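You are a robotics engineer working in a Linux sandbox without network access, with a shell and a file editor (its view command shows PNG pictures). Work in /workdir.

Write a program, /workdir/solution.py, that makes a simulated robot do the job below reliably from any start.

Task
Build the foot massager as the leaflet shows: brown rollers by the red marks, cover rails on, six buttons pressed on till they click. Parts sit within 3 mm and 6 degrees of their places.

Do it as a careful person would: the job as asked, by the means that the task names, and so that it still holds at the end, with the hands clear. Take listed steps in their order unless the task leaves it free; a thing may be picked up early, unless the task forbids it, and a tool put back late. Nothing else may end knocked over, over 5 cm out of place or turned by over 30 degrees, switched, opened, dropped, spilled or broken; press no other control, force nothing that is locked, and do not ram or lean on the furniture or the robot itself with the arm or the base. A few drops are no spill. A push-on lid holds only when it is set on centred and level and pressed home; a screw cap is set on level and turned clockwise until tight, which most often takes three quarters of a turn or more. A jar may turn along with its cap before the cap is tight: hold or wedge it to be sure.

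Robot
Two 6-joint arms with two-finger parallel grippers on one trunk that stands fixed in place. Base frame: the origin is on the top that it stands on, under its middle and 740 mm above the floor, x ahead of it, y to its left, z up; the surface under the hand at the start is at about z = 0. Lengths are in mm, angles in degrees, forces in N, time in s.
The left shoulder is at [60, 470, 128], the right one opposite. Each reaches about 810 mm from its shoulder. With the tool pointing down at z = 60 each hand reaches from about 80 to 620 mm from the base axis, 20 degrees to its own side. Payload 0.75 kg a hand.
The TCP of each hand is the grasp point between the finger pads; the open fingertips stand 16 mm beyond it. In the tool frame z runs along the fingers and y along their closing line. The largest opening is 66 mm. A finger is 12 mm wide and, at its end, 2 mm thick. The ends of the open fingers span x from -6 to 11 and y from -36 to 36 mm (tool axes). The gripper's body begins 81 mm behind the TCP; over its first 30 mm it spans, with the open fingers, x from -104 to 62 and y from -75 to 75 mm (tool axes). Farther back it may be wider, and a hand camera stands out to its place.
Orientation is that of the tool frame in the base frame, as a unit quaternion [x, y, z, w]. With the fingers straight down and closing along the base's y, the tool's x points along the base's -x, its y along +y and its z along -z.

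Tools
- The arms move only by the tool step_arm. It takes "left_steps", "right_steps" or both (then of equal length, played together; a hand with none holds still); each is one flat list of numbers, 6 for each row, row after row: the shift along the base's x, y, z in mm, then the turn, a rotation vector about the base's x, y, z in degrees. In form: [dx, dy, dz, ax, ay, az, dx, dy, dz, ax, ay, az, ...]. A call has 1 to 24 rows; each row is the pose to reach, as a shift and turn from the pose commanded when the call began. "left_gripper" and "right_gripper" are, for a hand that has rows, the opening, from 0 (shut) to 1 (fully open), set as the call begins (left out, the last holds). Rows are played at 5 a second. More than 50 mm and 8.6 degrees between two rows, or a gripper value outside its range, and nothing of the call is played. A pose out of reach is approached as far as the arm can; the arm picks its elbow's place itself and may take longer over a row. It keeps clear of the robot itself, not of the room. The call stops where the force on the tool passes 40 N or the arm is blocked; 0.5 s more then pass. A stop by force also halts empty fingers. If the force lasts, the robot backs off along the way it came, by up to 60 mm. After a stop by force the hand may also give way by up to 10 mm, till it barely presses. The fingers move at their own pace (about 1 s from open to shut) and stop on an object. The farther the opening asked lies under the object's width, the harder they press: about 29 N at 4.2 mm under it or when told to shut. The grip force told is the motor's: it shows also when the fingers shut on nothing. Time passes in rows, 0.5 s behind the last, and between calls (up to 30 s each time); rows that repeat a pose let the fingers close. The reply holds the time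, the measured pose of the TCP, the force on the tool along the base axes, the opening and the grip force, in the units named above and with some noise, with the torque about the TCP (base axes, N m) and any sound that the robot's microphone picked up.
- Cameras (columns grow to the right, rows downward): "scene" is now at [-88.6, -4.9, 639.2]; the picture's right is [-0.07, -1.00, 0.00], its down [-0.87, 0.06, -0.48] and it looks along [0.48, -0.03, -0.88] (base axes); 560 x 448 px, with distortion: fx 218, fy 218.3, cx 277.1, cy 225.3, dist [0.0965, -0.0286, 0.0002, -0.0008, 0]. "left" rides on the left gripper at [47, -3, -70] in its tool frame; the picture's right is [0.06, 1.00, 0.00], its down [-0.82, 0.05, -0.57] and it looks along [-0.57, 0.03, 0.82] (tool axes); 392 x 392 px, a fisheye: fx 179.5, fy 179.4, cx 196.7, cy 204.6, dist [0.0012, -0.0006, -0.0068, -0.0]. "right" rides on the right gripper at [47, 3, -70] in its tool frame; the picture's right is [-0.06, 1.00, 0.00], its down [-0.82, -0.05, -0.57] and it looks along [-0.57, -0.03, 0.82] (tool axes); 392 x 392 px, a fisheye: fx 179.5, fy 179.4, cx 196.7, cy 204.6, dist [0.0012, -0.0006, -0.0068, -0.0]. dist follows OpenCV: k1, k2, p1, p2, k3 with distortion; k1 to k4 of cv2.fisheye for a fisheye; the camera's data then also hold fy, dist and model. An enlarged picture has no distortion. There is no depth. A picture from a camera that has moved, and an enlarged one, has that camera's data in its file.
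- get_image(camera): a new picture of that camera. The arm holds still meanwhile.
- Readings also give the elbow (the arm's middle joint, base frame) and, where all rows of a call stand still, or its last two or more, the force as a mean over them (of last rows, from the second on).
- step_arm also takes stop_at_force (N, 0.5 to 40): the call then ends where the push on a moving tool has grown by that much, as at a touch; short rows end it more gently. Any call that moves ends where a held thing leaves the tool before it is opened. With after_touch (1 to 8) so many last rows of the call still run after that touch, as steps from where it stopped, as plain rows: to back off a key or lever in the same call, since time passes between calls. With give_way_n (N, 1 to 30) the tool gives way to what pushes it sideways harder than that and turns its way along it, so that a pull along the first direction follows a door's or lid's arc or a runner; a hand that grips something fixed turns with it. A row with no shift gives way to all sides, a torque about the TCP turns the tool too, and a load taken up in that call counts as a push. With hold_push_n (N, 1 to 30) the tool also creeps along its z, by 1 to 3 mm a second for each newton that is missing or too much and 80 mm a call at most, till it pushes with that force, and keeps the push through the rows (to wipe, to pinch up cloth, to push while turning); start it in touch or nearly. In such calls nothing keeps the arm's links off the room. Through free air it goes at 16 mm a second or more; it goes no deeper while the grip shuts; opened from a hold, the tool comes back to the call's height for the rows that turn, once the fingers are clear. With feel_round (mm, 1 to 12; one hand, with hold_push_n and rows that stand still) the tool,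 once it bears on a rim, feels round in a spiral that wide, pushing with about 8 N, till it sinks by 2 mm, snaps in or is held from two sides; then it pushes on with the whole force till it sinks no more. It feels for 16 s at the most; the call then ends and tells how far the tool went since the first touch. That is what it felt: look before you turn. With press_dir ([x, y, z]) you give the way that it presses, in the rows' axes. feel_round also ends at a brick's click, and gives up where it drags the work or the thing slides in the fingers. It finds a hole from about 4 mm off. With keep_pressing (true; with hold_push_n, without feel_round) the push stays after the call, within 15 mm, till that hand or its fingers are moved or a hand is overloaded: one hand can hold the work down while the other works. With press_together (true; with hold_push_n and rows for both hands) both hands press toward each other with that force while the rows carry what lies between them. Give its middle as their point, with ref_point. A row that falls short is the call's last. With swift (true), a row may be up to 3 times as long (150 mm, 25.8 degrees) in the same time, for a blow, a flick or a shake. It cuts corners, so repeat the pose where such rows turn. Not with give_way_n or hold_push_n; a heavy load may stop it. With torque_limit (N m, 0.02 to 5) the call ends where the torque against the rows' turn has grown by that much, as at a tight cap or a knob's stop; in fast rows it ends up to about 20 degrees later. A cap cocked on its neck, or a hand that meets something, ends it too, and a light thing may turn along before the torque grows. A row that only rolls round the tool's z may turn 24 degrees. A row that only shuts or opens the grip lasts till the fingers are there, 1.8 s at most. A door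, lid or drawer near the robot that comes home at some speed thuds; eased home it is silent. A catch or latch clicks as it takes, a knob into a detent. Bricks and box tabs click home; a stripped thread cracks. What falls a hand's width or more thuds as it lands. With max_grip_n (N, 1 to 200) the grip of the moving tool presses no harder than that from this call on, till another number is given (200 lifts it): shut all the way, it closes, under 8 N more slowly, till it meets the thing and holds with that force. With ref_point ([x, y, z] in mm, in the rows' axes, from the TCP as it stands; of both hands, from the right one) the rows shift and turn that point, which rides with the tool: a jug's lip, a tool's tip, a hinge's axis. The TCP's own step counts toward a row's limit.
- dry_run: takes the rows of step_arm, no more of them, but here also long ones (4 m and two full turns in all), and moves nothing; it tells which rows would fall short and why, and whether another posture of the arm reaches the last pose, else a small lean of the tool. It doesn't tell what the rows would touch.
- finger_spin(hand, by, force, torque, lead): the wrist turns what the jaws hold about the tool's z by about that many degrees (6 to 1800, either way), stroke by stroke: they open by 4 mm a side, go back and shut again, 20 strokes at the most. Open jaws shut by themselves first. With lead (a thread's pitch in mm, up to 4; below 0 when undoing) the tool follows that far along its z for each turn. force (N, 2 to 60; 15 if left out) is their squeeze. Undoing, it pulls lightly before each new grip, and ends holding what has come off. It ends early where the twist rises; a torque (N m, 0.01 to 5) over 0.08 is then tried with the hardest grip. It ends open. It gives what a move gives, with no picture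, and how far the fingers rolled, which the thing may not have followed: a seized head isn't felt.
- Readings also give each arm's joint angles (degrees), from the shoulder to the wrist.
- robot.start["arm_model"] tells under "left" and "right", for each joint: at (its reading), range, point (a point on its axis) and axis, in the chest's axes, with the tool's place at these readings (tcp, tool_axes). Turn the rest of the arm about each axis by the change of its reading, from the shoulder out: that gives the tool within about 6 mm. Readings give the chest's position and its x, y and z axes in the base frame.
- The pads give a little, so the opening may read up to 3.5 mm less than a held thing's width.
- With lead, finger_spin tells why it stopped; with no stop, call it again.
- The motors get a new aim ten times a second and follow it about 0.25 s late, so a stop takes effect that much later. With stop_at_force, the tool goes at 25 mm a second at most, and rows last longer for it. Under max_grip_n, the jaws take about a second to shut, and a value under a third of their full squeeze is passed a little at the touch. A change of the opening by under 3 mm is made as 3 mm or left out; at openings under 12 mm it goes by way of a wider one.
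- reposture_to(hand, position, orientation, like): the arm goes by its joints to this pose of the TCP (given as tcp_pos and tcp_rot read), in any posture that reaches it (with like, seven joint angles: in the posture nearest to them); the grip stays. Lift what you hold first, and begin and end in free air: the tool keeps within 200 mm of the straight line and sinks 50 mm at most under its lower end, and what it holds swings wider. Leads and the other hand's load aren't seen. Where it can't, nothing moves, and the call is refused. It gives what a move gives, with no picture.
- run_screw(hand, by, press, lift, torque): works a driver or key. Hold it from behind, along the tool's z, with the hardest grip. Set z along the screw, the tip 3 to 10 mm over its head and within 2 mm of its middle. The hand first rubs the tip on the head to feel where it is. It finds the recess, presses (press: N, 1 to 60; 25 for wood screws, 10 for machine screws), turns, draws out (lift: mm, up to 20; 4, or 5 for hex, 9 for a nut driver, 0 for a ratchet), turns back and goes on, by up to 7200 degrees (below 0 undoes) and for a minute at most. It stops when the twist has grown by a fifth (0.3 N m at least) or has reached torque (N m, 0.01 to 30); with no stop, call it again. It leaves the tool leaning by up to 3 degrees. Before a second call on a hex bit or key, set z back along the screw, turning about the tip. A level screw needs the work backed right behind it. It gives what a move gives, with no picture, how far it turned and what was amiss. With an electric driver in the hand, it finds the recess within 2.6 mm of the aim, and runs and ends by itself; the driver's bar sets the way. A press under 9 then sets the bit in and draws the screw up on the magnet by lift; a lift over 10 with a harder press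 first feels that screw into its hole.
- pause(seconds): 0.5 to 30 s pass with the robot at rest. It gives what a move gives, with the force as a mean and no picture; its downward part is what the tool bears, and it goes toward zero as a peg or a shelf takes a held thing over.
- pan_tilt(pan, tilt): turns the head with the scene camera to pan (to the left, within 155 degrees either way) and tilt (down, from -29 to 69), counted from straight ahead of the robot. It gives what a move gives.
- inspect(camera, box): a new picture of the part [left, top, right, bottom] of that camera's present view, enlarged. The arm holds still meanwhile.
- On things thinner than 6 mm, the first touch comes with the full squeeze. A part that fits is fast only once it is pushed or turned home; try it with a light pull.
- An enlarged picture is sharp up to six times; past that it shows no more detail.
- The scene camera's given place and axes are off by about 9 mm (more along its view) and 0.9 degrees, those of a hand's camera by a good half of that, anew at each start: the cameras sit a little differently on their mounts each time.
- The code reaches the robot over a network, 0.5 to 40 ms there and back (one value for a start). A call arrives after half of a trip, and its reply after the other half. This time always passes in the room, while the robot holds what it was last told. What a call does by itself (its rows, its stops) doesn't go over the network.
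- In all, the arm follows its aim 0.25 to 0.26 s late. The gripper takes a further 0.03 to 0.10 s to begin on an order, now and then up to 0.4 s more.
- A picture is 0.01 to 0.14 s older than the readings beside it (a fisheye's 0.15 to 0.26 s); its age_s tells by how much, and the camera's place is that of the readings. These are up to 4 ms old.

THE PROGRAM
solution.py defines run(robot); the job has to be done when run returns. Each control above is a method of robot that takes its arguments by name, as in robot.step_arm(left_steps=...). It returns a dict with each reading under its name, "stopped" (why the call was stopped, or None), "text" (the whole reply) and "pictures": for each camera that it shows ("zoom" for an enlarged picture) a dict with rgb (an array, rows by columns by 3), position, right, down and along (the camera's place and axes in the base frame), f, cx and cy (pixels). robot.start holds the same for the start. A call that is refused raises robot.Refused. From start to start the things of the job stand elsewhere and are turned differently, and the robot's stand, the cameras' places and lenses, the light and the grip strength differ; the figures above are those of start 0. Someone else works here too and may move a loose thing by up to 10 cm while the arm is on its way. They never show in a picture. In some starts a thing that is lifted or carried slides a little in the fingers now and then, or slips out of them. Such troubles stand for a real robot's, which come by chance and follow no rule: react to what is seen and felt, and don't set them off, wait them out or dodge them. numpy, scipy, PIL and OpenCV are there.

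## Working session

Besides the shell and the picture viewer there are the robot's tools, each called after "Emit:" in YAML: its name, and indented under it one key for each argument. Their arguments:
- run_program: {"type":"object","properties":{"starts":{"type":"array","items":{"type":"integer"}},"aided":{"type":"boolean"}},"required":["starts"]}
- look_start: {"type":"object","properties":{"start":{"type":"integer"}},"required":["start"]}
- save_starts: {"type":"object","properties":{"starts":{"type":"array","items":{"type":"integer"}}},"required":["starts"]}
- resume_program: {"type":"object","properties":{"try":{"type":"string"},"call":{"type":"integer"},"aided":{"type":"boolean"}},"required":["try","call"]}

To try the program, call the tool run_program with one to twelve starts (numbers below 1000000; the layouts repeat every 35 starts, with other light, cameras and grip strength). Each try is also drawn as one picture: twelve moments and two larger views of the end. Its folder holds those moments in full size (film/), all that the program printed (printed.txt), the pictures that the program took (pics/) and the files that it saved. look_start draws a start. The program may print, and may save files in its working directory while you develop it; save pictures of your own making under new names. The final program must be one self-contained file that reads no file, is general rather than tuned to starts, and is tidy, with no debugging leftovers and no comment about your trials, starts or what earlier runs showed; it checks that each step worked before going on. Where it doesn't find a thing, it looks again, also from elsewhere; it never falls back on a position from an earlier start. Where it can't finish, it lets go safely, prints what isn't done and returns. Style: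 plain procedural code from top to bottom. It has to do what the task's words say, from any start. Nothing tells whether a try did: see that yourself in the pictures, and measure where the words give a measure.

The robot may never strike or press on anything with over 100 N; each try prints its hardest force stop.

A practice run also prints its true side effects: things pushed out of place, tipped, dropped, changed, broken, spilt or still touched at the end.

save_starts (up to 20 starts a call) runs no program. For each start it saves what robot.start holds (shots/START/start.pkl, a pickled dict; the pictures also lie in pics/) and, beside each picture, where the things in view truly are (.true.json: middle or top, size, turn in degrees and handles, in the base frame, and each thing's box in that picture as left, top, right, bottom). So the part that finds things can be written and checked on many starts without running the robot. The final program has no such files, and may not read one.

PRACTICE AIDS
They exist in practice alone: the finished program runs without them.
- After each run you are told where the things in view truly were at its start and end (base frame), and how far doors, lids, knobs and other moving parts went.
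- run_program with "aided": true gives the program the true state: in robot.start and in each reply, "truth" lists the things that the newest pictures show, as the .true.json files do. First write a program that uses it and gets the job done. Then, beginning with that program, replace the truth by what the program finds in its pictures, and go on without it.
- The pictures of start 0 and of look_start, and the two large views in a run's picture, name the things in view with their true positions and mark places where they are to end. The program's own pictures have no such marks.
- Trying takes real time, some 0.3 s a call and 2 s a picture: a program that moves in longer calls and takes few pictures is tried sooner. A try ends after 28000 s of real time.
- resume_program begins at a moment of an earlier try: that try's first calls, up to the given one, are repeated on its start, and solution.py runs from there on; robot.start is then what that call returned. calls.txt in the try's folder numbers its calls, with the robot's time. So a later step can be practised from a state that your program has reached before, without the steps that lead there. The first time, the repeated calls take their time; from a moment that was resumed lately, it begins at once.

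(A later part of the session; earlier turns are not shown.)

```bash
cd /workdir; cat src/30_edges.py src/40_arm.py
```

```text
# ---------------------------------------------------------------- fitting shapes to pictures

def told_camera(picture):
    U, _, V = np.linalg.svd(np.stack([picture["right"], picture["down"], picture["along"]], 1))
    return pose(U @ V, picture["position"])


def make_view(picture, camera):
    """A picture with its camera's pose, brought to a common brightness."""
    image = picture["rgb"].astype(np.float32)
    image *= 150 / max(np.percentile(image[::4, ::4].max(2), 80), 40)
    return dict(picture, pose=camera, image=cv2.GaussianBlur(image, (0, 0), 0.7), fields={})


def pixels(view, points):
    X = carry(inv(view["pose"]), points)
    x, y, z = X[..., 0], X[..., 1], X[..., 2]
    if view.get("model") == "fisheye":
        r = np.hypot(x, y) + 1e-9
        t = np.minimum(np.arctan2(r, z), 1.6)
        scale = t * np.polyval(np.r_[view["dist"][::-1], 1], t * t) / r
    else:
        scale = 1 / np.maximum(z, 1e-3)
        if view.get("model") == "radial":
            k1, k2, _, _, k3 = view["dist"]
            scale = scale * np.polyval([k3, k2, k1, 1], np.minimum((x * x + y * y) * scale ** 2, 3))
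    return np.stack([view["cx"] + view["f"] * scale * x, view["cy"] + view.get("fy", view["f"]) * scale * y], -1)


def sample(image, uv, how=cv2.INTER_LINEAR):
    return cv2.remap(image, uv.astype(np.float32), None, how, borderMode=cv2.BORDER_REPLICATE)


def in_picture(view, uv, margin=4):
    inside = ((uv > margin) & (uv < np.array(view["rgb"].shape[1::-1]) - margin)).all(-1)
    if view.get("model") == "fisheye":
        inside &= norm(uv - [view["cx"], view["cy"]], axis=-1) < view["f"]
    return inside


def hidden(points, eye, things, margin):
    """Which of the points lie behind the things, or within the margin of doing so."""
    rays, lengths, result = unit(eye - points), norm(eye - points, axis=1)[:, None], np.zeros(len(points), bool)
    steps = np.r_[np.geomspace(0.8, 30, 22), np.arange(33, 150, 3)] + max(margin, 0) * 2
    for thing in things:
        size, offset = thing_size(thing), thing["pose"][:3, 3] - points
        near = ~result & (norm(np.cross(offset, rays), axis=1) < size) & ((offset * rays).sum(1) > -size)
        if near.any():
            skipped = np.maximum(lengths[near] - 165, 0) * (norm(thing["pose"][:3, 3] - eye) < 125)
            march = points[near, None] + rays[near, None] * np.minimum(skipped + steps, lengths[near] - 10)[..., None]
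            result[near] = (distance(thing, march) < margin).any(1)
    return result


def visible_edges(view, thing, others):
    """The points of the thing's edges that the view shows, and the edges' directions. Its rails count to a frame."""
    eye, found = view["pose"][:3, 3], []
    pieces = [thing] + [dict(part, pose=thing["pose"] @ part["pose"]) for part in thing.get("parts", [])]
    for piece in pieces:
        if piece is thing or piece["kind"] == "rail":
            P, D = outline(piece, eye)
            spacing = 0.8 if piece["kind"] in ("button", "peg") else 1.3
            _, spaced = np.unique(np.round(P / spacing) @ [1, 1e3, 1e6], return_index=True)
            X, D = carry(piece["pose"], P[spaced]), D[spaced] @ piece["pose"][:3, :3].T
            keep = in_picture(view, pixels(view, X))
            keep[keep] = ~hidden(X[keep], eye, [other for other in others if other is not thing], 1.0)
            keep[keep] = ~hidden(X[keep], eye, [other for other in pieces if other is not piece], 0.2)
            keep[keep] = ~hidden(X[keep], eye, [piece], -0.15)
            found.append((carry(inv(thing["pose"]), X[keep]), D[keep] @ thing["pose"][:3, :3]))
    return [np.concatenate(part) for part in zip(*found)]


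def edge_motion(view, T, P, D):
    """Pixels of edge points, the edges' normals there, and how the pixels move when the pose T changes."""
    uv = pixels(view, carry(T, P))
    normal = unit(pixels(view, carry(T, P + 0.1 * D)) - uv)[:, ::-1] * [1, -1]
    return uv, normal, (pixels(view, carry(T @ twist(0.01 * np.eye(6)), P)) - uv) / 0.01


def pixels_per_mm(view, T):
    return view["f"] / norm(T[:3, 3] - view["pose"][:3, 3])


def find_edges(view, uv, normal, reach):
    """How far along each normal the likeliest edge lies, and whether there is one."""
    steps = np.arange(-np.ceil(reach) - 1, reach + 1.5, 0.5)
    track = uv[:, None] + steps[:, None] * normal[:, None]
    sideways = (normal[:, ::-1] * [1, -1])[:, None]
    colours = sum(sample(view["image"], track + k * sideways, cv2.INTER_CUBIC) for k in (-1, 0, 1)) / 3
    change = norm(colours[:, 2:] - colours[:, :-2], axis=2)
    before, here, after, steps = change[:, :-2], change[:, 1:-1], change[:, 2:], steps[2:-2]
    merit = ((here >= before) & (here > after)) * np.minimum(here, 25) * np.exp(-1.4 * (steps / reach) ** 2)
    best = np.arange(len(uv)), merit.argmax(1)
    bend = np.minimum(before[best] - 2 * here[best] + after[best], -1e-6)
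    return steps[best[1]] + 0.25 * (before[best] - after[best]) / bend, (merit[best] > 0) & (here[best] > 4)


def refine(views, thing, others, spread, reaches=(2.0, 1.2, 0.6)):
    """The thing, moved till its edges lie on those in the views, with the share of them that is found.

    The spread tells how far off the given pose may be, along and about the thing's own axes."""
    fit, x, doubt = dict(thing, share=0.0, count=0), np.zeros(6), np.diag(np.asarray(spread, float) ** -2)
    others = [other for other in others if other is not thing]
    for reach in reaches:
        rows, offsets, widths, total = [np.zeros((0, 6))], [[]], [[]], 0
        for view in views:
            P, D = visible_edges(view, fit, others)
            if len(P):
                uv, normal, motion = edge_motion(view, fit["pose"], P, D)
                span = max(2.0, reach * pixels_per_mm(view, fit["pose"]))
                offset, found = find_edges(view, uv, normal, span)
                rows.append((motion * normal).sum(2).T[found])
                offsets.append(offset[found])
                widths.append(np.full(found.sum(), span / 4))
                total += len(P)
        A, b, width = np.concatenate(rows), np.concatenate(offsets), np.concatenate(widths)
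        if len(b) < 10:
            return dict(fit, share=0.0, count=0)
        step = np.zeros(6)
        for _ in range(12):
            weight = 0.25 / (width ** 2 + (A @ step - b) ** 2)
            sureness = A.T @ (A * weight[:, None]) + doubt
            step = np.linalg.solve(sureness, A.T @ (weight * b) - doubt @ x)
        x, count = x + step, (abs(A @ step - b) < 1.6 * width).sum()
        fit.update(pose=fit["pose"] @ twist(step), share=count / total, count=count, sureness=sureness)
    return fit


def edge_field(view, blur):
    """For each pixel, which way an edge runs through it (the angle is doubled) and which way it gets redder."""
    if blur not in view["fields"]:
        image = cv2.GaussianBlur(view["image"], (0, 0), blur)
        gx, gy = cv2.Sobel(image, -1, 1, 0) * blur / 12, cv2.Sobel(image, -1, 0, 1) * blur / 12
        xx, xy, yy = (gx * gx).sum(2), (gx * gy).sum(2), (gy * gy).sum(2)
        tint = np.log((image[..., 0] + 6) / (image[..., 1] + 6))
        redder = np.stack([cv2.Sobel(tint, -1, 1, 0), cv2.Sobel(tint, -1, 0, 1)], 2) * blur / 8
        view["fields"][blur] = np.dstack([np.stack([xx - yy, 2 * xy], 2) / (xx + yy + 16)[..., None],
                                          redder / np.hypot(norm(redder, axis=2), 0.04)[..., None]])
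    return view["fields"][blur]


def expected_edges(view, thing, others, blur):
    """The view's edge field, and for the thing's edges their pixels, normals, motion, weight and the field due."""
    P, D = visible_edges(view, thing, others)
    uv, normal, motion = edge_motion(view, thing["pose"], P, D)
    X, roller = carry(thing["pose"], P), thing["kind"] in ROLLERS
    across = unit(np.cross(X - view["pose"][:3, 3], D @ thing["pose"][:3, :3].T))
    inwards = (distance(thing, X + 0.8 * across) < -0.1) * 1.0 - (distance(thing, X - 0.8 * across) < -0.1)
    inwards *= np.sign(((pixels(view, X + across) - uv) * normal).sum(1))
    inwards *= np.where(roller & (abs(P[:, 0]) > BODY_END + 0.5), REDNESS["axle"], REDNESS.get(thing["kind"], 0))
    wanted = np.c_[normal[:, 0] ** 2 - normal[:, 1] ** 2, 2 * normal[:, 0] * normal[:, 1], inwards[:, None] * normal]
    field = edge_field(view, max(1.25, np.round(4 * blur * pixels_per_mm(view, thing["pose"])) / 4))
    return field, uv, normal, motion, 1.0 + 3 * (roller & (abs(P[:, 0]) > BODY_END - 2)), wanted.astype(np.float32)


def match(field, uv, wanted):
    """How well the field at these pixels is as wanted. The right change of tint counts for it, a wrong one hardly."""
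    terms = sample(field, uv) * wanted
    return terms[..., 0] + terms[..., 1] + np.maximum(terms[..., 2] + terms[..., 3], -0.1)


def agreement(views, thing, others):
    """How well the views bear the thing's edges out: about 0 if not at all, and about 1 if well."""
    total, weights = 0.0, 10.0
    for view in views:
        field, uv, _, _, weight, wanted = expected_edges(view, thing, others, 0.35)
        if len(uv):
            total, weights = total + match(field, uv[None], wanted)[0] @ weight, weights + weight.sum()
    return total / weights


def locate(views, thing, others, spread):
    """The thing, moved to where its edges agree best with the views, by a search over the spread."""
    rng, spread, clues = np.random.default_rng(0), np.asarray(spread, float), []
    for view in views:
        field, uv, normal, motion, weight, wanted = expected_edges(view, thing, others, 0.7)
        if len(uv) >= 10:
            A = (motion * normal).sum(2).T * spread
            leverage = ((A @ inv(A.T @ A + 30 * len(A) ** 0.5 * np.eye(6))) * A).sum(1)
            shares = np.cumsum(weight * (leverage + 0.5 * leverage.mean()))
            chosen = np.searchsorted(shares, (np.arange(160) + 0.5) / 160 * shares[-1])
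            clues.append((field, uv[chosen], motion[:, chosen], wanted[chosen]))
    if not clues:
        return thing
    tries = rng.normal(size=(4000, 6)) * rng.choice([0.3, 1, 1], (4000, 1))
    for k in range(10):
        score = np.mean([match(field, uv + np.tensordot(tries * spread, motion, 1), wanted).mean(1)
                         for field, uv, motion, wanted in clues], 0) - 0.003 * (tries ** 2).sum(1)
        best = tries[np.argsort(-score)[:20]]
        tries = np.r_[best, np.repeat(best, 25, 0) + rng.normal(size=(500, 6)) * 0.35 * 0.75 ** k]
    return dict(thing, pose=thing["pose"] @ twist(best[0] * spread))


def fit_shape(views, rough, others, spread, reaches=(1.5, 1.0, 0.7)):
    """The thing as the views show it near the rough pose, with how well they bear it out."""
    thing = locate(views, locate(views, rough, others, spread), others, np.multiply(spread, 0.5))
    thing = refine(views, thing, others, spread, reaches)
    return dict(thing, agreement=agreement(views, thing, others))

# ---------------------------------------------------------------- the arms

def forward(arm, q):
    """The tool's pose, the wrist and the elbow at the joint angles q."""
    upper = about("z", q[..., 0]) @ about("y", q[..., 1])
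    elbow, fore = arm["shoulder"] + upper @ UPPER_ARM, upper @ about("y", q[..., 2])
    wrist = elbow + FOREARM * fore[..., 2]
    R = fore @ about("z", q[..., 3]) @ about("y", q[..., 4]) @ about("z", q[..., 5])
    return pose(R, wrist + WRIST_TO_TOOL * R[..., 2]), wrist, elbow


def inverse(arm, T):
    """The joint angles for the tool's pose T. Out of reach, the arm is stretched straight towards it."""
    d = T[..., :3, 3] - WRIST_TO_TOOL * T[..., :3, 2] - arm["shoulder"]
    upper, kink = norm(UPPER_ARM), np.degrees(np.arctan2(UPPER_ARM[0], UPPER_ARM[2]))
    bend = np.arccos(np.clip(((d * d).sum(-1) - upper ** 2 - FOREARM ** 2) / (2 * upper * FOREARM), -1, 1))
    lean = angle_between(d, UP) - np.degrees(np.arctan2(FOREARM * np.sin(bend), upper + FOREARM * np.cos(bend)))
    fore = about("z", heading(d)) @ about("y", lean + np.degrees(bend))
    M = np.swapaxes(fore, -1, -2) @ T[..., :3, :3]
    return np.stack([heading(d), lean - kink, np.degrees(bend) + kink, heading(M[..., 2]),
                     angle_between(M[..., 2], UP), heading(M[..., 2, :] * [-1, 1, 1])], -1)


def read_tool(reply, hand):
    return pose(Rotation.from_quat(reply[hand + "_tcp_rot"]).as_matrix(), reply[hand + "_tcp_pos"])


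def make_arm(start, hand):
    side = 1 if hand == "left" else -1
    arm = {"hand": hand, "side": side, "shoulder": np.multiply(SHOULDER, [1, side, 1]), "offsets": np.zeros(6),
           "lens": start["pictures"][hand],
           "told mount": inv(read_tool(start, hand)) @ told_camera(start["pictures"][hand]),
           "opening": start[hand + "_opening"], "held": None, "way": np.zeros(6), "parked": False,
           "clicked": False}
    arm["q"], arm["mount"] = inverse(arm, read_tool(start, hand)), arm["told mount"]
    arm["command"] = arm["q"] + SAG
    return arm


def tool_pose(arm, q=None):
    """Where the tool truly is at the joint readings q."""
    return forward(arm, (arm["q"] if q is None else q) + arm["offsets"])[0]


def readings_for(arm, tool):
    return inverse(arm, tool) - arm["offsets"]


def fingers(arm, tool=None):
    return {"kind": "fingers", "pose": tool_pose(arm) if tool is None else tool, "opening": arm["opening"]}


def held_part(arm, tool=None):
    """The part in the hand, with its pose in the room."""
    return dict(arm["held"], pose=(tool_pose(arm) if tool is None else tool) @ arm["held"]["pose"])


def strain(arm, tools):
    """How ill these poses of the tool suit the arm; infinite where it can't take them."""
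    q = readings_for(arm, tools)
    room = np.minimum(q - LOWEST, HIGHEST - q).min(-1)
    room = np.where(tools[..., 1, 3] * arm["side"] > -240, room, -1)
    return np.where(room > 0, 2 * np.exp(-abs(room) / 10) + (q[..., 3] / 70) ** 2, np.inf)


def send(robot, arm, commands, **options):
    """Leads the arm through these commands, which are given as joint angles. Gives the last reply."""
    hand, poses = arm["hand"], forward(arm, np.vstack([arm["command"], commands]))[0]
    for i in range(0, len(commands), 24):
        rows = gap(poses[i + 1:i + 25], poses[i])
        reply = robot.step_arm(**{hand + "_steps": rows.ravel().tolist()}, **options)
        arm.update(q=inverse(arm, read_tool(reply, hand)), command=commands[i + len(rows) - 1], parked=False,
                   opening=reply[hand + "_opening"], clicked=arm["clicked"] or "snap" in str(reply.get("heard")),
                   force=np.array(reply.get(hand + "_mean force", reply[hand + "_wrist_force"])))
        if reply["stopped"]:
            arm["command"] = arm["q"] + SAG
            break
    return reply


def arc(start, end, count, lift=0):
    """Joint angles that ease from start to end, with the upper arm lifted by so much on the way."""
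    t = np.linspace(0, 1, count + 1)
    q = start + np.outer(0.3 * t + 0.35 * (1 - np.cos(np.pi * t)), end - start)
    q[:, 1] -= lift * 4 * t * (1 - t)
    return q


def glide(robot, arm, command, pace=8, lift=0, rest=2, **options):
    """Eases the command to these joint angles, by pace mm a row at the most, and lets the arm come to rest."""
    for count in itertools.count(2):
        commands = arc(arm["command"], command, count, lift)
        poses = forward(arm, commands)[0]
        steps = gap(poses[1:], poses[:-1])
        if norm(steps[:, :3], axis=1).max() < pace and norm(steps[:, 3:], axis=1).max() < 7.5:
            return send(robot, arm, np.vstack([commands[1:]] + [command] * rest), **options)


def reach(robot, arm, tool, pace=12, lift=0, **options):
    """Moves the tool to this pose, with the play of the joints allowed for. Tells whether it went unhindered."""
    q = readings_for(arm, tool)
    arm["way"] = np.where(abs(q - arm["q"]) > 0.15, np.sign(q - arm["q"]), arm["way"])
    if lift:
        arm["way"][1] = 1
    reply = glide(robot, arm, q + SAG + 0.7 * PLAY * arm["way"], pace, lift, **options)
    return not reply["stopped"]


def nudge(robot, arm, anchor, goal, weights):
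    """One small correction that brings the anchor, a pose fixed to the tool, nearer to the goal."""
    here = tool_pose(arm) @ anchor
    J = (gap(tool_pose(arm, arm["q"] + 0.01 * np.eye(6)) @ anchor, here) * weights / 0.01).T
    step = np.linalg.solve(J.T @ J + np.diag([0.8, 4, 2, 0.5, 0.5, 0.3]) ** 2, J.T @ (gap(goal, here) * weights))
    turns_back = (np.sign(step) != arm["way"]) & (abs(step) > 0.05)
    arm["way"] = np.where(turns_back, np.sign(step), arm["way"])
    return glide(robot, arm, arm["command"] + 0.8 * step + turns_back * arm["way"] * PLAY, 3)


def settle(robot, arm, anchor, goal, weights, tries=8):
    """Corrects the arm till the anchor's weighted error is under 1. Tells whether that came about."""
    for attempt in range(tries + 1):
        if norm(gap(goal, tool_pose(arm) @ anchor) * weights) < 1:
            return True
        if attempt == tries or nudge(robot, arm, anchor, goal, np.divide(weights, weights[0]))["stopped"]:
            return False


def set_fingers(robot, arm, opening):
    send(robot, arm, np.tile(arm["command"], (5, 1)), **{arm["hand"] + "_gripper": min(opening / 66, 1.0)})
```

```bash
cd /workdir; cat src/50_survey.py src/60_room.py
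```

```text
# ---------------------------------------------------------------- finding things by their colours

def colour_classes(colours, grey):
    """Which of the colours are those of the things of the job, given the table's grey."""
    L = np.log((colours + 4) / (grey + 4))
    chroma = L[..., [0, 2]] - L[..., [1]]
    hue, strength = heading(chroma), norm(chroma, axis=-1)
    warm = (strength > 0.16) & (hue > -85) & (hue < 15)
    dark = hue - 25 * L[..., 1] > -33
    red = warm & (chroma[..., 0] > 0.62) & (hue > -30)
    return {"wood": warm & ~dark, "brown": warm & dark & ~red & (L[..., 1] > -1.5), "red": red,
            "green": (strength > 0.25) & (abs(hue) > 165) | (strength > 0.25) & (hue < -110),
            "blue": (strength > 0.2) & (hue > 90) & (hue < 165)}


def table_grey(colours):
    L = np.log(colours[colours.min(-1) > 0.6 * np.median(colours)] + 4)
    chroma, middle = L[:, [0, 2]] - L[:, [1]], np.array([0.05, 0.0])
    for radius in (0.2, 0.15, 0.1, 0.06):
        near = norm(chroma - middle, axis=1) <= max(radius, norm(chroma - middle, axis=1).min())
        middle = np.median(chroma[near], 0)
    return np.exp(np.median(L[near], 0)) - 4


def top_view(views, height, leaflet):
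    """The colour classes at the table's cells, where the views see them at this height."""
    cells = CELLS + height * UP
    colours, seen = np.zeros(cells.shape, np.float32), np.zeros(cells.shape[:2], bool)
    for view in views:
        uv = pixels(view, cells)
        inside = in_picture(view, uv, 1)
        colours[inside], seen = sample(view["rgb"].astype(np.float32), uv)[inside], seen | inside
    eye, P = carry(inv(leaflet["pose"]), views[0]["pose"][:3, 3]), carry(inv(leaflet["pose"]), cells)
    crossing = P + (eye - P) * (P[..., :1] / (P[..., :1] - eye[0]))
    seen &= ~((P[..., 0] > 0) & (abs(crossing[..., 1:]) < np.add(leaflet["half"][1:], 6)).all(-1))
    classes = colour_classes(colours, table_grey(colours[seen]))
    return {name: (mask & seen).astype(np.float32) for name, mask in classes.items()}


def footprint(half, yaw, offsets):
    """Which of the offsets lie in a turned rectangle, or in a disc where it has a single measure."""
    P = offsets @ about("z", yaw)[:2, :2]
    return norm(P, axis=-1) < half[0] if len(half) == 1 else (abs(P) < half).all(-1)


def best_footprint(mask, half, step=6):
    """Where the mask fills such a footprint best and is empty around it: the score and the pose."""
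    count = int((norm(half) + 14) / CELL) + 1
    offsets = grid(*[np.arange(-count, count + 1) * CELL] * 2).reshape(2 * count + 1, -1, 2)
    best = (-1, None)
    for yaw in range(0, 180 if len(half) == 2 else 1, step):
        core = footprint(half, yaw, offsets)
        rim = footprint(np.add(half, 13), yaw, offsets) & ~footprint(np.add(half, 4), yaw, offsets)
        score = cv2.filter2D(mask, -1, core / core.sum() - 0.6 * rim / rim.sum(), borderType=cv2.BORDER_CONSTANT)
        score = cv2.GaussianBlur(score, (0, 0), 1)
        if score.max() > best[0]:
            best = score.max(), pose(about("z", yaw), CELLS.reshape(-1, 3)[score.argmax()])
    return best


def covered(T, half):
    """Which of the table's cells lie in the footprint at T."""
    return footprint(half, heading(T[:3, 0]), CELLS[..., :2] - T[:2, 3])


def find_leaflet(view):
    """The leaflet is the bright board that leans behind the work."""
    half = np.array(LEAFLET_HALF, float)
    rim = np.r_[grid([0], np.linspace(-0.9, 0.9, 12), [-1, 1]), grid([0], [-1, 1], np.linspace(-0.9, 0.9, 12))]
    inwards = -7.0 * np.trunc(rim)
    brightness = np.log(view["image"].sum(2) + 10)
    best = np.array([530.0, 0, 0, 32, 1])
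    for ranges in ([np.arange(-90, 130, 6), np.arange(-220, 220, 6), np.arange(-15, 16, 3), [0], [0]],
                   [np.arange(-6, 7, 2)] * 2 + [np.arange(-2, 3), [-3, 0, 3], [-0.02, 0, 0.02]]):
        tries = best + grid(*ranges)
        T = pose(about("z", tries[:, 2]) @ about("y", tries[:, 3]) * tries[:, 4, None, None], tries[:, :3] * [1, 1, 0])
        inner, outer = (np.concatenate([sample(brightness, pixels(view, carry(piece, rim * half + half * UP + d)))
                                        for piece in np.array_split(T, 4)]) for d in (inwards, -inwards))
        best = tries[np.clip(inner - outer, -0.4, 0.4).mean(1).argmax()]
    T = pose(about("z", best[2]) @ about("y", best[3]), best[:3] * [1, 1, 0])
    return {"kind": "leaflet", "pose": T @ pose(p=half * [1, 0, 1]), "half": half}


def find_frame(top):
    """The frame's rough pose in a top view, or None."""
    score, T = best_footprint(top["wood"] + top["red"] + top["brown"] + top["green"], (126, 108), 4)
    if score < 0.55:
        return None
    turns = T @ pose(about("z", [0, 90, 180, 270]))
    marks = [(top["red"][covered(turned @ pose(p=[0, -96, 0]), (95, 22))].sum()
              + top["brown"][covered(turned @ pose(p=[0, -68, 0]), (95, 22))].sum()) for turned in turns]
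    return {"kind": "frame", "pose": turns[np.argmax(marks)]} if max(marks) > 300 / CELL ** 2 else None


def find_loose(top, frame, furnishings, eye):
    """The rough poses of the parts that lie beside the frame, from a top view at the height of a roller's axle."""
    free, parts = ~covered(frame["pose"], (130, 112)), []
    for kind, colour, half, count in (("rail", "wood", (104, 11), 3), ("ribbed", "wood", (43, 15), 4),
                                      ("green", "green", (43, 15), 2), ("smooth", "brown", (43, 15), 2),
                                      ("button", "brown", (10,), 6)):
        for _ in range(count):
            score, T = best_footprint(top[colour] * free, half, 3 if kind == "rail" else 9)
            if score < (0.62 if kind == "rail" else 0.45):
                break
            on_mat = any(thing["kind"] == "mat" and distance(thing, raised(T, 4)[:3, 3]) < 0 for thing in furnishings)
            height = RESTING[kind] + 2 * MAT_HALF[2] * on_mat
            place = eye + (raised(T, 16)[:3, 3] - eye) * (eye[2] - height) / (eye[2] - 16)
            parts.append({"kind": kind, "pose": pose(T[:3, :3] @ UPRIGHT[kind], place)})
            free &= ~covered(T, np.add(half, 7))
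    return parts


def find_furnishings(top):
    """The blue mats that the parts lie on, and what else is large and blue: the basket."""
    things, blue = [], cv2.morphologyEx(top["blue"], cv2.MORPH_OPEN, np.ones((3, 3))) * (CELLS[..., 0] > 60)
    filled = np.maximum(blue, 0.6 * (top["wood"] + top["brown"] + top["green"]))
    for _ in range(2):
        score, T = best_footprint(filled, MAT_HALF[:2], 2)
        if score > 0.5 and blue[covered(T, MAT_HALF[:2])].mean() > 0.3:
            things.append({"kind": "mat", "pose": raised(T, MAT_HALF[2]), "half": MAT_HALF})
            for mask in (filled, blue):
                mask[covered(T, np.add(MAT_HALF[:2], 8))] = 0
    rest = CELLS[cv2.morphologyEx(blue, cv2.MORPH_OPEN, np.ones((9, 9))) > 0]
    if len(rest) > 300:
        low, high = rest.min(0), rest.max(0) + 105 * UP
        things.append({"kind": "basket", "pose": pose(p=(low + high) / 2), "half": (high - low) / 2})
    return things


# ---------------------------------------------------------------- keeping clear

def make_seats():
    """The places of the parts in the frame's axes, step by step as the leaflet has them."""
    steps = [[(kind, pose(p=[side * WALLS[2] / 2, y, AXLE_HEIGHT])) for side in (-1, 1)]
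             for kind, y in zip(ROWS, SLOTS)]
    steps.append([("rail", pose(about("z", 90), [x, 0, WALL_TOP + RAIL_HALF[2]])) for x in WALLS])
    steps.append([("button", pose(UPRIGHT["button"], [x, y, WALL_TOP + 2 * RAIL_HALF[2] + RESTING["button"]]))
                  for x, y in grid(WALLS, PEGS)])
    return [[{"kind": kind, "place": place, "filled": False} for kind, place in step] for step in steps]


def make_world(robot):
    arms = [make_arm(robot.start, hand) for hand in ("left", "right")]
    posts = [(-20, 0, 30, 700), (-20, 0, 55, 40)]
    posts += [(*arm["shoulder"][:2], radius, height) for arm in arms for radius, height in ((108, 25), (72, 190))]
    return {"robot": robot, "arms": arms, "steps": make_seats(), "frame": None, "loose": [], "furnishings": [],
            "scene error": np.eye(4), "troubles": [],
            "posts": [{"kind": "post", "pose": pose(p=[x, y, height / 2]), "half": (radius, radius, height / 2)}
                      for x, y, radius, height in posts]}


def seated(world, seat):
    return {"kind": seat["kind"], "pose": world["frame"]["pose"] @ seat["place"]}


def assembly(world):
    """The frame and the parts that are on it."""
    if world["frame"] is None:
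        return []
    return [world["frame"]] + [seated(world, seat) for step in world["steps"] for seat in step if seat["filled"]]


def everything(world):
    return world["posts"] + world["furnishings"] + world["loose"] + assembly(world)


def hand_points(opening):
    """Points on the fingers, the gripper and the wrist in the tool's axes, and the room that each needs."""
    x0, x1, y0, y1 = finger_section(back := np.array([0, 2.5, 5, 8, 12, 16, 21, 27, 34, 42, 51, 60]))
    finger = np.concatenate([np.stack([x0 + share * (x1 - x0), side * (opening / 2 + y), FINGERTIP - back], 1)
                             for share in (0, 0.5, 1) for y in (y0, y1) for side in (-1, 1)])
    body = np.r_[grid([-20, 25], np.linspace(-75, 75, 8), [-60, -100]), grid([35, 62], [-14, 14], [-57, -85]),
                 grid(np.linspace(-104, -25, 5), [-25, 0, 25], [-81, -135]),
                 grid([-45, 45], [-45, 45], [-130, -170, -210, -245])]
    return np.r_[finger, body], np.r_[1.0 + 0.1 * (FINGERTIP - finger[:, 2]), np.full(len(body), 9.0)]


def part_points(part):
    """Points along a part's axis, and the room that each needs."""
    length, radius = {"rail": (105, 13), "button": (0, 12)}.get(part["kind"], (53, 16))
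    points = carry(part["pose"], grid(np.linspace(-length, length, 1 + length // 7), [0], [0]))
    return points, np.full(len(points), radius)


def clearance(points, room, things, floor=0.0):
    """How much more room than they need these points have, from the things and from the floor."""
    least = (points[..., 2] - room).min() - floor
    low, high = points.reshape(-1, 3).min(0), points.reshape(-1, 3).max(0)
    for thing in things:
        middle = thing["pose"][:3, 3]
        if norm(np.clip(middle, low, high) - middle) < thing_size(thing) + 40:
            least = min(least, (distance(thing, points) - room).min())
    return least


def load_points(arm, opening=None):
    """The points of the hand and of what it holds."""
    pieces = [hand_points(arm["opening"] if opening is None else opening)]
    pieces += [part_points(arm["held"])] if arm["held"] else []
    return [np.concatenate(piece) for piece in zip(*pieces)]


def hovering(tool, points, room):
    """The tool's pose, raised till all its points are at travelling height."""
    return raised(tool, max(0.0, TRAVEL_HEIGHT - (carry(tool, points)[:, 2] - room).min()))


def travel(world, arm, tool, opening=None):
    """Takes the tool to this pose on an arc that keeps clear of everything, once the other arm is out of the way."""
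    robot, (points, room) = world["robot"], load_points(arm, max(arm["opening"], opening or 0))
    for other in world["arms"]:
        if other is not arm and not other["parked"]:
            park(world, other)
    return fly(robot, arm, tool, points, room, everything(world), opening)


def fly(robot, arm, tool, points, room, things, opening=None):
    above = hovering(tool_pose(arm), points, room)
    if above[2, 3] > tool_pose(arm)[2, 3] + 8:
        reach(robot, arm, above, 20)
    goal, lifts = readings_for(arm, tool), (0, 5, 10, 16, 24, 34, 46)
    spare = [min(8, clearance(carry(tool_pose(arm, arc(arm["q"], goal, 24, lift)[2:-2]), points), room, things,
                              TRAVEL_HEIGHT - 20)) for lift in lifts]
    options = {} if opening is None else {arm["hand"] + "_gripper": min(opening / 66, 1.0)}
    arrived = reach(robot, arm, tool, 40, lifts[np.argmax(spare)], **options)
    lag = arm["command"] - arm["q"] - SAG
    arm["command"] = arm["command"] - (lag - np.clip(lag, -1.2 * PLAY - 0.1, 1.2 * PLAY + 0.1))
    return arrived


def park(world, arm):
    """Takes the arm to its own side, where it hides nothing."""
    tool = pose(DOWN, np.multiply(PARK, [1, arm["side"], 1]))
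    fly(world["robot"], arm, tool, *load_points(arm), everything(world))
    arm["parked"] = True


# ---------------------------------------------------------------- looking

def box_around(view, points, margin):
    uv, size = pixels(view, points).reshape(-1, 2), np.array(view["rgb"].shape[1::-1])
    return np.r_[np.clip(uv.min(0) - margin, 0, size - 24), np.clip(uv.max(0) + margin, 24, size)].astype(int).tolist()


def scene_view(world, points=None):
    """A picture from the head: the whole view, or these points enlarged."""
    if points is None:
        picture = world["robot"].get_image(camera="scene")["pictures"]["scene"]
    else:
        box = box_around(world["scene"], points, 2)
        picture = world["robot"].inspect(camera="scene", box=box)["pictures"]["zoom"]
    return make_view(picture, world["scene error"] @ told_camera(picture))


def hand_view(world, arm, points=None):
    """A picture from the hand: the whole view, or these points enlarged."""
    robot, hand = world["robot"], arm["hand"]
    if points is None:
        picture = robot.get_image(camera=hand)["pictures"][hand]
    else:
        lens = dict(arm["lens"], pose=tool_pose(arm) @ arm["mount"])
        picture = robot.inspect(camera=hand, box=box_around(lens, points, 4))["pictures"]["zoom"]
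    arm["q"] = inverse(arm, told_camera(picture) @ inv(arm["told mount"]))
    return make_view(picture, tool_pose(arm) @ arm["mount"])


def corners(thing, margin):
    """The corners of a box around the thing."""
    half = {"button": (10, 10, 10), "rail": RAIL_HALF, "frame": (124, 106, 30)}.get(thing["kind"], (53, 15, 15))
    middle = 30 * UP if thing["kind"] == "frame" else 0
    return carry(thing["pose"], middle + grid(*[(-1, 1)] * 3) * np.add(half, margin))


def fit_frame(world, views, rough, spread, others=()):
    """The frame as the views show it near the rough pose, or None."""
    parts = [{"kind": seat["kind"], "pose": seat["place"]} for step in world["steps"] for seat in step if seat["filled"]]
    frame = fit_shape(views, dict(rough, parts=parts), others, spread, (2.5, 1.5, 0.8))
    return frame if frame["agreement"] > 0.3 and frame["share"] > 0.5 else None


def axle_evidence(view, roller):
    """Above zero where the view shows the bare metal of the nearer axle end just beyond the body, else below."""
    eye = carry(inv(roller["pose"]), view["pose"][:3, 3])
    line = [np.sign(eye[0]) * np.array([x, 0, 0]) + r * unit(eye * [0, 1, 1]) for x, r in ((41, 14), (50, AXLE_RADIUS))]
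    uv = pixels(view, carry(roller["pose"], np.add(np.array(line)[:, None], grid(*[(-0.8, 0, 0.8)] * 3))))
    body, axle = np.log(np.median(sample(view["image"], uv), 1) + 6).std(1)
    return float(np.interp(axle / (body + 0.01), [0.4, 0.9], [1, -1])) if in_picture(view, uv).all() else 0.0


def with_merit(views, part):
    bonus = np.mean([axle_evidence(view, part) for view in views]) if part["kind"] in ROLLERS else 0
    return dict(part, merit=part["agreement"] + 0.1 * bonus)


def fit_part(views, rough, others, spread):
    """The part as the views show it near the rough pose. A roller is also tried one rib further each way."""
    fits = [fit_shape(views, rough, others, spread)]
    if rough["kind"] in RIBS and spread[0] > 2:
        fits += [fit_shape(views, dict(rough, pose=fits[0]["pose"] @ pose(p=[x, 0, 0])), others, np.divide(spread, 2))
                 for x in np.multiply(RIBS[rough["kind"]], [-1, 1])]
    return max((with_merit(views, fit) for fit in fits), key=lambda fit: fit["merit"])


def hole_evidence(view, button):
    """Above zero where the view shows the dark hole as it should, below zero where it should but doesn't."""
    hole = carry(button["pose"], [-RESTING["button"], 0, 0])
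    if angle_between(hole - view["pose"][:3, 3], button["pose"][:3, 0]) > 72:
        return 0.0
    inner, outer = (sample(view["image"], pixels(view, carry(button["pose"], circle([-9, 0, 0], r, "x", 12)[0]))[None])
                    for r in (2.2, 6.7))
    return float(np.interp(np.median(inner[..., 0]) / np.median(outer[..., 0]), [0.65, 0.85], [1, -1]))


def lies_flat(middle, things):
    """Whether a button there rests on the bare table or well on a mat, with nothing to lean on."""
    for thing in things:
        if thing["kind"] == "mat":
            if -2 < (abs(carry(inv(thing["pose"]), middle)) - MAT_HALF)[:2].max() < 16:
                return False
        elif distance(thing, middle) < 13:
            return False
    return True


def fit_button(views, rough, others):
    """As fit_part, for a button that may stand or lie any way round."""
    rough = dict(rough, pose=pose(UPRIGHT["button"], rough["pose"][:3, 3]))
    middle = fit_part(views, rough, others, [6, 6, 6, 0.01, 0.01, 0.01])["pose"][:3, 3]
    axes = [(0, -90, 0.01, 0.01), (0, 90, 0.01, 0.01)] + [(yaw, 0, 0.01, 15) for yaw in range(0, 360, 30)]
    if not lies_flat(middle, others):
        axes += [(yaw, slope, 15, 15) for slope in (-55, 55) for yaw in range(0, 360, 45)]
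    fits = []
    for yaw, slope, *doubt in axes:
        part = dict(rough, pose=pose(about("z", yaw) @ about("y", slope), middle))
        part = refine(views, part, others, [3, 3, 3, 0.01, *doubt], (3.0, 2.0, 1.2, 0.8))
        singly = [(view, refine([view], part, others, [0.5] * 3 + [0.01] * 3, (1.0, 0.7))) for view in views]
        borne = np.mean([agreement([view], fit, others) for view, fit in singly])
        merit = borne + 0.4 * sum(hole_evidence(view, fit) for view, fit in singly) + 0.04 * (slope == -90)
        fits.append(dict(part, agreement=borne, merit=merit))
    return max(fits, key=lambda fit: fit["merit"])


def survey(world):
    """Looks the table over from the head, with the arms out of the way. Tells whether the frame is found."""
    for arm in world["arms"]:
        if not arm["parked"]:
            park(world, arm)
    world["scene"] = scene_view(world)
    leaflet = find_leaflet(world["scene"])
    views = [world["scene"]] + [scene_view(world, grid(xs, ys, [0])) for xs in ((300, 690), (0, 340))
                                for ys in ((-510, 30), (-30, 510))]
    top = top_view(views, 16, leaflet)
    rough = find_frame(top)
    if rough is None:
        return False
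    frame = fit_frame(world, [scene_view(world, corners(rough, 10))], rough, [5, 5, 8, 1, 1, 2])
    world.update(frame=frame or rough, leaflet=leaflet,
                 furnishings=[leaflet] + find_furnishings(top_view(views, 8, leaflet)))
    world["loose"] = find_loose(top, world["frame"], world["furnishings"], world["scene"]["pose"][:3, 3])
    return frame is not None


# ---------------------------------------------------------------- calibration

def find_mount(robot, arm):
    """Finds how the hand's camera sits, from the fingers in its picture."""
    view = make_view(robot.start["pictures"][arm["hand"]], arm["told mount"])
    hand = locate([view], fingers(arm, np.eye(4)), [], [5, 5, 5, 0.5, 0.5, 0.5])
    hand = refine([view], hand, [], [3, 3, 3, 0.5, 0.5, 0.7])
    if hand["share"] > 0.5:
        arm["mount"] = inv(hand["pose"]) @ arm["told mount"]


def viewpoints(world, arm, target, tilts, ranges):
    """Poses of the tool, the easiest first, from which the hand's camera sees the target above the fingers."""
    yaw, tilt, way = grid(np.arange(0, 360, 15), tilts, ranges).T
    tools = pose(about("z", yaw) @ DOWN @ about("y", tilt))
    camera = tools @ arm["mount"]
    tools[:, :3, 3] = target - unit(camera[:, :3, 2] - 0.3 * camera[:, :3, 1]) * way[:, None] - camera[:, :3, 3]
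    points, room = load_points(arm)
    costs = strain(arm, tools)
    return np.array([tools[k] for k in np.argsort(costs) if costs[k] < 1.5
                     and clearance(carry(tools[k], points), room, everything(world), TRAVEL_HEIGHT - 20) > 15])


def unlike(arm, tools, count):
    """So many of the tool's poses, as unlike each other as may be."""
    q, chosen = inverse(arm, tools) * [1, 1, 1, 0.5, 1, 0.25], [0]
    while len(chosen) < count:
        chosen.append(norm(q[:, None] - q[chosen], axis=2).min(1).argmax())
    return tools[sorted(chosen, key=lambda k: q[k, 5])]


def calibrate(world):
    """Finds the errors of the joints and of the cameras from views of the frame. Tells whether that worked."""
    arms, before, sightings = world["arms"], world["frame"]["pose"], []
    for number, arm in enumerate(arms):
        for tool in unlike(arm, viewpoints(world, arm, before[:3, 3], (-20, 0, 20), (230, 280)), 6):
            travel(world, arm, tool)
            view = hand_view(world, arm)
            rough = find_frame(top_view([view], 16, world["leaflet"]))
            frame = rough and fit_frame(world, [view], rough, [6, 6, 10, 3, 3, 2], [fingers(arm)])
            if frame:
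                sightings.append((number, arm["q"], inv(frame["pose"]) @ view["pose"]))
    if np.bincount([number for number, _, _ in sightings], minlength=2).min() < 3:
        return False
    if not survey(world) or norm(gap(world["frame"]["pose"], before)[[0, 1, 5]]) > 4:
        return False
    start = pose(about("z", heading(before[:3, 0])), before[:3, 3] * [1, 1, 0])

    def unpack(x):
        return moved(start, [x[0], x[1], 0, 0, 0, x[2]]), x[3:15].reshape(2, 6), x[15:].reshape(2, 6)

    def errors(x):
        frame, offsets, mounts = unpack(x)
        ahead, found = pose(p=100 * UP), []
        for number, q, camera in sightings:
            model = forward(arms[number], q + offsets[number])[0] @ arms[number]["mount"] @ twist(mounts[number])
            found.append(gap(frame @ camera @ ahead, model @ ahead) * [1, 1, 1, 3, 3, 3])
        return np.r_[np.ravel(found), x[:3] / [15, 15, 2], offsets.ravel() / 4, (mounts / [0.6, 0.6, 0.6, 0.3, 0.3, 0.3]).ravel()]

    solution = least_squares(errors, least_squares(errors, np.zeros(27)).x, loss="soft_l1", f_scale=0.7)
    if np.median(abs(solution.fun[:6 * len(sightings)])) > 1:
        return False
    frame, offsets, mounts = unpack(solution.x)
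    for arm, offset, mount in zip(arms, offsets, mounts):
        arm.update(offsets=offset, mount=arm["mount"] @ twist(mount))
    world["scene error"] = frame @ inv(world["frame"]["pose"]) @ world["scene error"]
    return survey(world)
```

```bash
cd /workdir; cat src/70_plan.py; cat dev/tail.py
```

```text
# ---------------------------------------------------------------- planning

def grips(kind):
    """Poses that such a part may have in the tool's axes, and what speaks against each."""
    pitches = np.arange(-180, 180, 7.5) if kind == "button" else np.arange(-37.5, 46, 7.5)
    depth = {"rail": 10.5, "button": 8.0}.get(kind, 4.0)
    pitch, shallower, along = grid(pitches, (0, 2), (0, -2 * SLOTS[2]) if kind == "rail" else [0]).T
    places = np.stack([0 * pitch + FINGER_MIDDLE, 0 * pitch, depth + shallower], 1)
    poses = pose(about("y", pitch) @ DOWN @ UPRIGHT[kind], places) @ pose(p=np.outer(-along, [1, 0, 0]))
    return poses, 0.3 * shallower + 0.7 * (kind == "rail") * (along == 0)


def alike(kind, T):
    """The poses in which such a part looks just as it does at T."""
    rolls = about("x", [0] if kind == "rail" else np.arange(0, 360, 7.5))
    turns = pose(rolls if kind == "button" else np.r_[rolls, about("z", 180) @ rolls])
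    return (T[..., None, :, :] @ turns).reshape(-1, 4, 4)


def effort(arm, tools):
    """What speaks against working with the tool in these poses."""
    tilt, slope = angle_between(tools[..., :3, 2], -UP), 90 - angle_between(tools[..., :3, 1], UP)
    cost = strain(arm, tools) + (tilt / 32) ** 2 + (slope / 18) ** 2 + 0.5 * strain(arm, raised(tools, 60))
    return np.where((tilt < 50) & (abs(slope) < 25), cost, np.inf)


def easiest(arm, grip, goals, opening, things):
    """The cost and the number of the goal that the arm serves best with this grip, clear of the things."""
    tools = goals @ inv(grip)
    costs, (points, room) = effort(arm, tools), hand_points(opening)
    for k in np.argsort(costs)[:16]:
        if costs[k] == np.inf:
            break
        spare = clearance(carry(np.array([tools[k], raised(tools[k], 12), raised(tools[k], 40)]), points), room, things)
        if spare > 0:
            return costs[k], k
    return np.inf, None


def seat_goals(world, seats):
    return alike(seats[0]["kind"], np.array([seated(world, seat)["pose"] for seat in seats]))


def ways_down(kind, grip):
    """The tool's tilts at which the part may be set on the table, with the work that is then still left."""
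    tilts = np.arange(-45, 36, 2.5)
    leaning = angle_between(DOWN @ about("y", tilts) @ grip[:3, 0], UP)
    if kind == "button":
        left = np.select([leaning < 18, abs(leaning - 88) < 17], [leaning / 30, 5 + abs(leaning - 88) / 30], 20)
    else:
        left = abs(leaning - 90) / 3
    return tilts, left + (tilts / 45) ** 2


def ready_to_fit(part):
    return part["kind"] != "button" or part["pose"][2, 0] > 0.995


def fitting_effort(arm, kind, grip, goals):
    """What speaks against fitting a part with this grip. A button is aimed best when seen along its axis."""
    if grip[2, 0 if kind == "button" else 2] > -0.6:
        return np.inf
    slant = angle_between(arm["mount"][:3, 3] - grip[:3, 3], grip[:3, 0]) if kind == "button" else 0
    return effort(arm, goals @ inv(grip)).min() + (slant / 18) ** 2


def plan(world, part, seats):
    """The best way to take the part: the arm, the grip and the part's pose that goes with it. Or None."""
    kind, things = part["kind"], [thing for thing in everything(world) if thing is not part]
    (poses, costs), starts, goals = grips(kind), alike(kind, part["pose"]), seat_goals(world, seats)
    options, best = [], {"cost": np.inf}
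    fitting = [[CARE * fitting_effort(arm, kind, grip, goals) for grip in poses] for arm in world["arms"]]
    relay = RELAY + min(np.min(fitting), 15)
    for arm, onwards in zip(world["arms"], fitting):
        for grip, cost, onward in zip(poses, costs + effort(arm, starts @ inv(poses)[:, None]).min(1), onwards):
            if cost < np.inf:
                options.append((cost + relay + ways_down(kind, grip)[1].min(), arm, grip, False))
                options += [(cost + onward, arm, grip, True)] if ready_to_fit(part) else []
    for bound, arm, grip, direct in sorted(options, key=lambda option: option[0]):
        if bound >= best["cost"]:
            break
        cost, k = easiest(arm, grip, starts, WIDTHS[kind] + 11, things)
        cost += bound - effort(arm, starts @ inv(grip)).min()
        if direct and cost < best["cost"]:
            cost += CARE * (easiest(arm, grip, goals, WIDTHS[kind] + 5, things)[0] - effort(arm, goals @ inv(grip)).min())
        if cost < best["cost"]:
            best = {"cost": cost, "arm": arm, "grip": grip, "pose": starts[k], "direct": direct}
    return best if "arm" in best else None


def underside(part):
    """The height of the part's lowest point."""
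    T = part["pose"]
    if part["kind"] == "rail":
        return carry(T, grid(*[(-1, 1)] * 3) * RAIL_HALF)[:, 2].min()
    s, r = PROFILES[part["kind"]]
    if part["kind"] in ROLLERS:
        s, r = np.r_[s, -AXLE_END, AXLE_END], np.r_[r, AXLE_RADIUS, AXLE_RADIUS]
    return T[2, 3] + (s * T[2, 0] - r * norm(T[:2, 0])).min()


def place_to_set_down(world, arm, seats):
    """A pose of the tool that sets its part on the bare table, where the work can best go on. Or None."""
    part, things, top = arm["held"], everything(world), top_view([scene_view(world)], 12, world["leaflet"])
    kind, (tilts, left) = part["kind"], ways_down(part["kind"], part["pose"])
    taken = cv2.morphologyEx(top["wood"] + top["brown"] + top["green"], cv2.MORPH_OPEN, np.ones((3, 3)))
    taken = np.r_[CELLS[taken > 0, :2][::3], [[0, 0]]]
    spots = grid(np.arange(50, 500, 20), np.arange(-420, 421, 20), [5])
    spots = spots[np.min([distance(thing, spots) for thing in things], 0) > 32] * [1, 1, 0]
    goals = seat_goals(world, seats)
    taker = min(world["arms"], key=lambda other: norm(goals[:, :3, 3] - other["shoulder"], axis=1).min())
    (points, room), found = hand_points(WIDTHS[kind] + 8), []
    for tilt, work in sorted(zip(tilts, left), key=lambda pair: pair[1])[:6]:
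        tools = pose(about("z", np.arange(0, 360, 15)) @ DOWN @ about("y", tilt))
        height = 0.7 - underside(dict(part, pose=tools[0] @ part["pose"]))
        places = spots[:, None] + height * UP - (tools @ part["pose"])[:, :3, 3] * [1, 1, 0]
        tools = pose(tools[:, :3, :3], places).reshape(-1, 4, 4)
        far = norm(tools[:, :3, 3] - (taker if work < 5 else arm)["shoulder"], axis=1)
        costs = work + effort(arm, tools) + ((far - 380) / 160) ** 2
        for k in np.argsort(costs)[:600]:
            laid = dict(part, pose=tools[k] @ part["pose"])
            if costs[k] == np.inf or len(found) >= 6:
                break
            body, girth = part_points(laid)
            if (all(norm(gap(tools[k], other)) > 70 for _, other in found)
                    and norm(body[:, None, :2] - taken, axis=2).min() > girth[0] + 12
                    and clearance(body, girth + 12, things, -50) > 0
                    and clearance(carry(tools[k], points), room, things, -2) > 0):
                onward = plan(world, at_rest(laid), seats) or {"cost": 100}
                found.append((work + effort(arm, tools[k]) + onward["cost"], tools[k]))
        if found:
            return min(found, key=lambda pair: pair[0])[1]
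    return None


def at_rest(part):
    """The part as it lies once it is let go just over the table."""
    T, kind = part["pose"], part["kind"]
    if kind == "button" and T[2, 0] > 0.8:
        return {"kind": kind, "pose": pose(UPRIGHT[kind], [*T[:2, 3], RESTING[kind]])}
    height = WIDTHS[kind] / 2 if kind == "button" else RESTING[kind]
    return {"kind": kind, "pose": pose(about("z", heading(T[:3, 0])), [*T[:2, 3], height])}




# ======== development tail
import pickle, time, traceback
np.set_printoptions(suppress=True,linewidth=200,precision=2)
DBG={'n':0,'depth':0,'calls':0,'t':0,'world':None,'rec':[]}
def _say(*a): print('[%d %.0fs]'%(DBG['calls'],DBG['t'])+' '*DBG['depth'],*a,flush=True)
def _p(T): return '(%.1f %.1f %.1f|%.0f %.0f)'%(*T[:3,3],heading(T[:3,0]),angle_between(T[:3,0],UP))
def _strip(v): return {k:x for k,x in v.items() if k not in('image','fields')}
def _draw(view,things,others):
    im=cv2.resize((255*(np.clip(view['image'][:,:,::-1],0,255)/255)**.85).astype(np.uint8),None,fx=1.5,fy=1.5,interpolation=cv2.INTER_CUBIC)
    for t in things:
        P,D=visible_edges(view,t,others)
        for u,v in pixels(view,carry(t['pose'],P)): cv2.circle(im,(int(((u+.5)*1.5-.5)*16),int(((v+.5)*1.5-.5)*16)),9,(0,255,0) if t['kind']!='green' else (0,0,255),-1,cv2.LINE_AA,4)
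    return im
def _save(tag,views,thing,others,args):
    DBG['n']+=1; name='f%03d_%s'%(DBG['n'],tag)
    ims=[_draw(v,[thing],others) for v in views]; h=max(i.shape[0] for i in ims)
    cv2.imwrite(name+'.jpg',np.concatenate([np.pad(i,((0,h-len(i)),(0,0),(0,0))) for i in ims],1),[cv2.IMWRITE_JPEG_QUALITY,80])
    DBG['rec'].append((name,[_strip(v) for v in views],args,others,thing)); return name
def _wrap(name,after=None,before=None):
    if name not in globals(): return
    f=globals()[name]
    def g(*a,**k):
        if before: before(*a,**k)
        DBG['depth']+=1
        try: r=f(*a,**k)
        finally: DBG['depth']-=1
        if after: after(r,*a,**k)
        return r
    globals()[name]=g
def _fp(r,views,rough,others,spread=None):
    _say(_save(r['kind'],views,r,others,(rough,spread)),_p(r['pose']),'moved',gap(r['pose'],rough['pose']),'agr %.2f'%r['agreement'])
def _ff(r,world,views,rough,spread,others=()):
    o=list(others)+[dict(kind=s['kind'],pose=(r or rough)['pose']@s['place']) for st in world['steps'] for s in st if s['filled']]
    _say(_save('frame',views,r or rough,o,(rough,spread)),*((_p(r['pose']),'moved',gap(r['pose'],rough['pose']),'agr %.2f sh %.2f'%(r['agreement'],r['share'])) if r else ['NOT FOUND']))
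_wrap('fit_part',_fp); _wrap('fit_button',_fp); _wrap('fit_frame',_ff)
_wrap('take',lambda r,w,p,s:_say('take ->',r and (r['arm']['hand'],'direct' if r['direct'] else 'relay','cost %.1f'%r['cost'],'tilt %.0f'%angle_between(tool_pose(r['arm'])[:3,2],-UP),'open',r['arm']['opening'])),lambda w,p,s:_say('TAKE',p['kind'],_p(p['pose'])))
_wrap('settle',lambda r,ro,arm,an,goal,*a:_say('settle',r,gap(tool_pose(arm)@an,goal)))
_wrap('lower',lambda r,ro,arm,an,goal,*a:_say('lower',gap(tool_pose(arm)@an,goal),arm['force']))
_wrap('fit_on',lambda r,w,arm,s:_say('fit_on ->',r)); _wrap('set_down',lambda r,w,arm,s:_say('set_down ->',r,r and _p(w['loose'][-1]['pose'])))
_wrap('sits',lambda r,*a:_say('sits',r)); _wrap('press',lambda r,ro,arm:_say('press',r,arm['force'],_p(held_part(arm)['pose'])))
_wrap('look_at_held',lambda r,w,arm,**k:_say('held',r,_p(arm['held']['pose']),'open',arm['opening']))
_wrap('survey',lambda r,w:_say('survey',r,[(p['kind'][:3],*p['pose'][:2,3].astype(int).tolist()) for p in w['loose']]))
_wrap('calibrate',lambda r,w:_say('calibrate',r,[a['offsets'] for a in w['arms']]))
_wrap('make_world',lambda r,ro:DBG.update(world=r))
def _check(w,*a):
    arms=[dict(x,lens={k:v for k,v in x['lens'].items() if k!='rgb'}) for x in w['arms']]
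    DBG.setdefault('checks',{})[DBG['calls']]=pickle.dumps(dict({k:v for k,v in w.items() if k not in('robot','scene')},arms=arms))
_wrap('advance',None,_check)
class _Robot:
    def __init__(s,r): s.r=r; s.start=r.start
    def __getattr__(s,n):
        def f(**k):
            r=getattr(s.r,n)(**k); DBG['calls']+=1; DBG['t']=r.get('time_s',DBG['t'])
            if r.get('stopped'): _say('STOPPED',r['stopped'])
            x=[l for l in r.get('text','').split('\n') if any(w in l.lower() for w in('sound','heard','click','thud'))]
            if x: _say('SOUND',x)
            return r
        return f
_run=run
def run(robot):
    t0=time.time()
    try: globals().get('experiment',_run)(_Robot(robot))
    except Exception: traceback.print_exc(file=__import__('sys').stdout)
    pickle.dump((DBG['rec'],{k:v for k,v in DBG['world'].items() if k not in('robot','scene')}),open('log.pkl','wb')); pickle.dump(DBG.get('checks'),open('checks.pkl','wb'))
    for l in DBG.get('notes',[])[-6:]: print(l)
    print(' '*1500)
    print('real %.0f s, cpu %.0f'%(time.time()-t0,time.process_time()))
def _restore(robot,blob):
    import base64,zlib
    W=pickle.loads(zlib.decompress(base64.b64decode(blob))); W['robot']=robot; DBG['world']=W
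    for a in W['arms']:
        a['lens']=dict(a['lens'],rgb=np.zeros((392,392,3),np.uint8))
    return W
```

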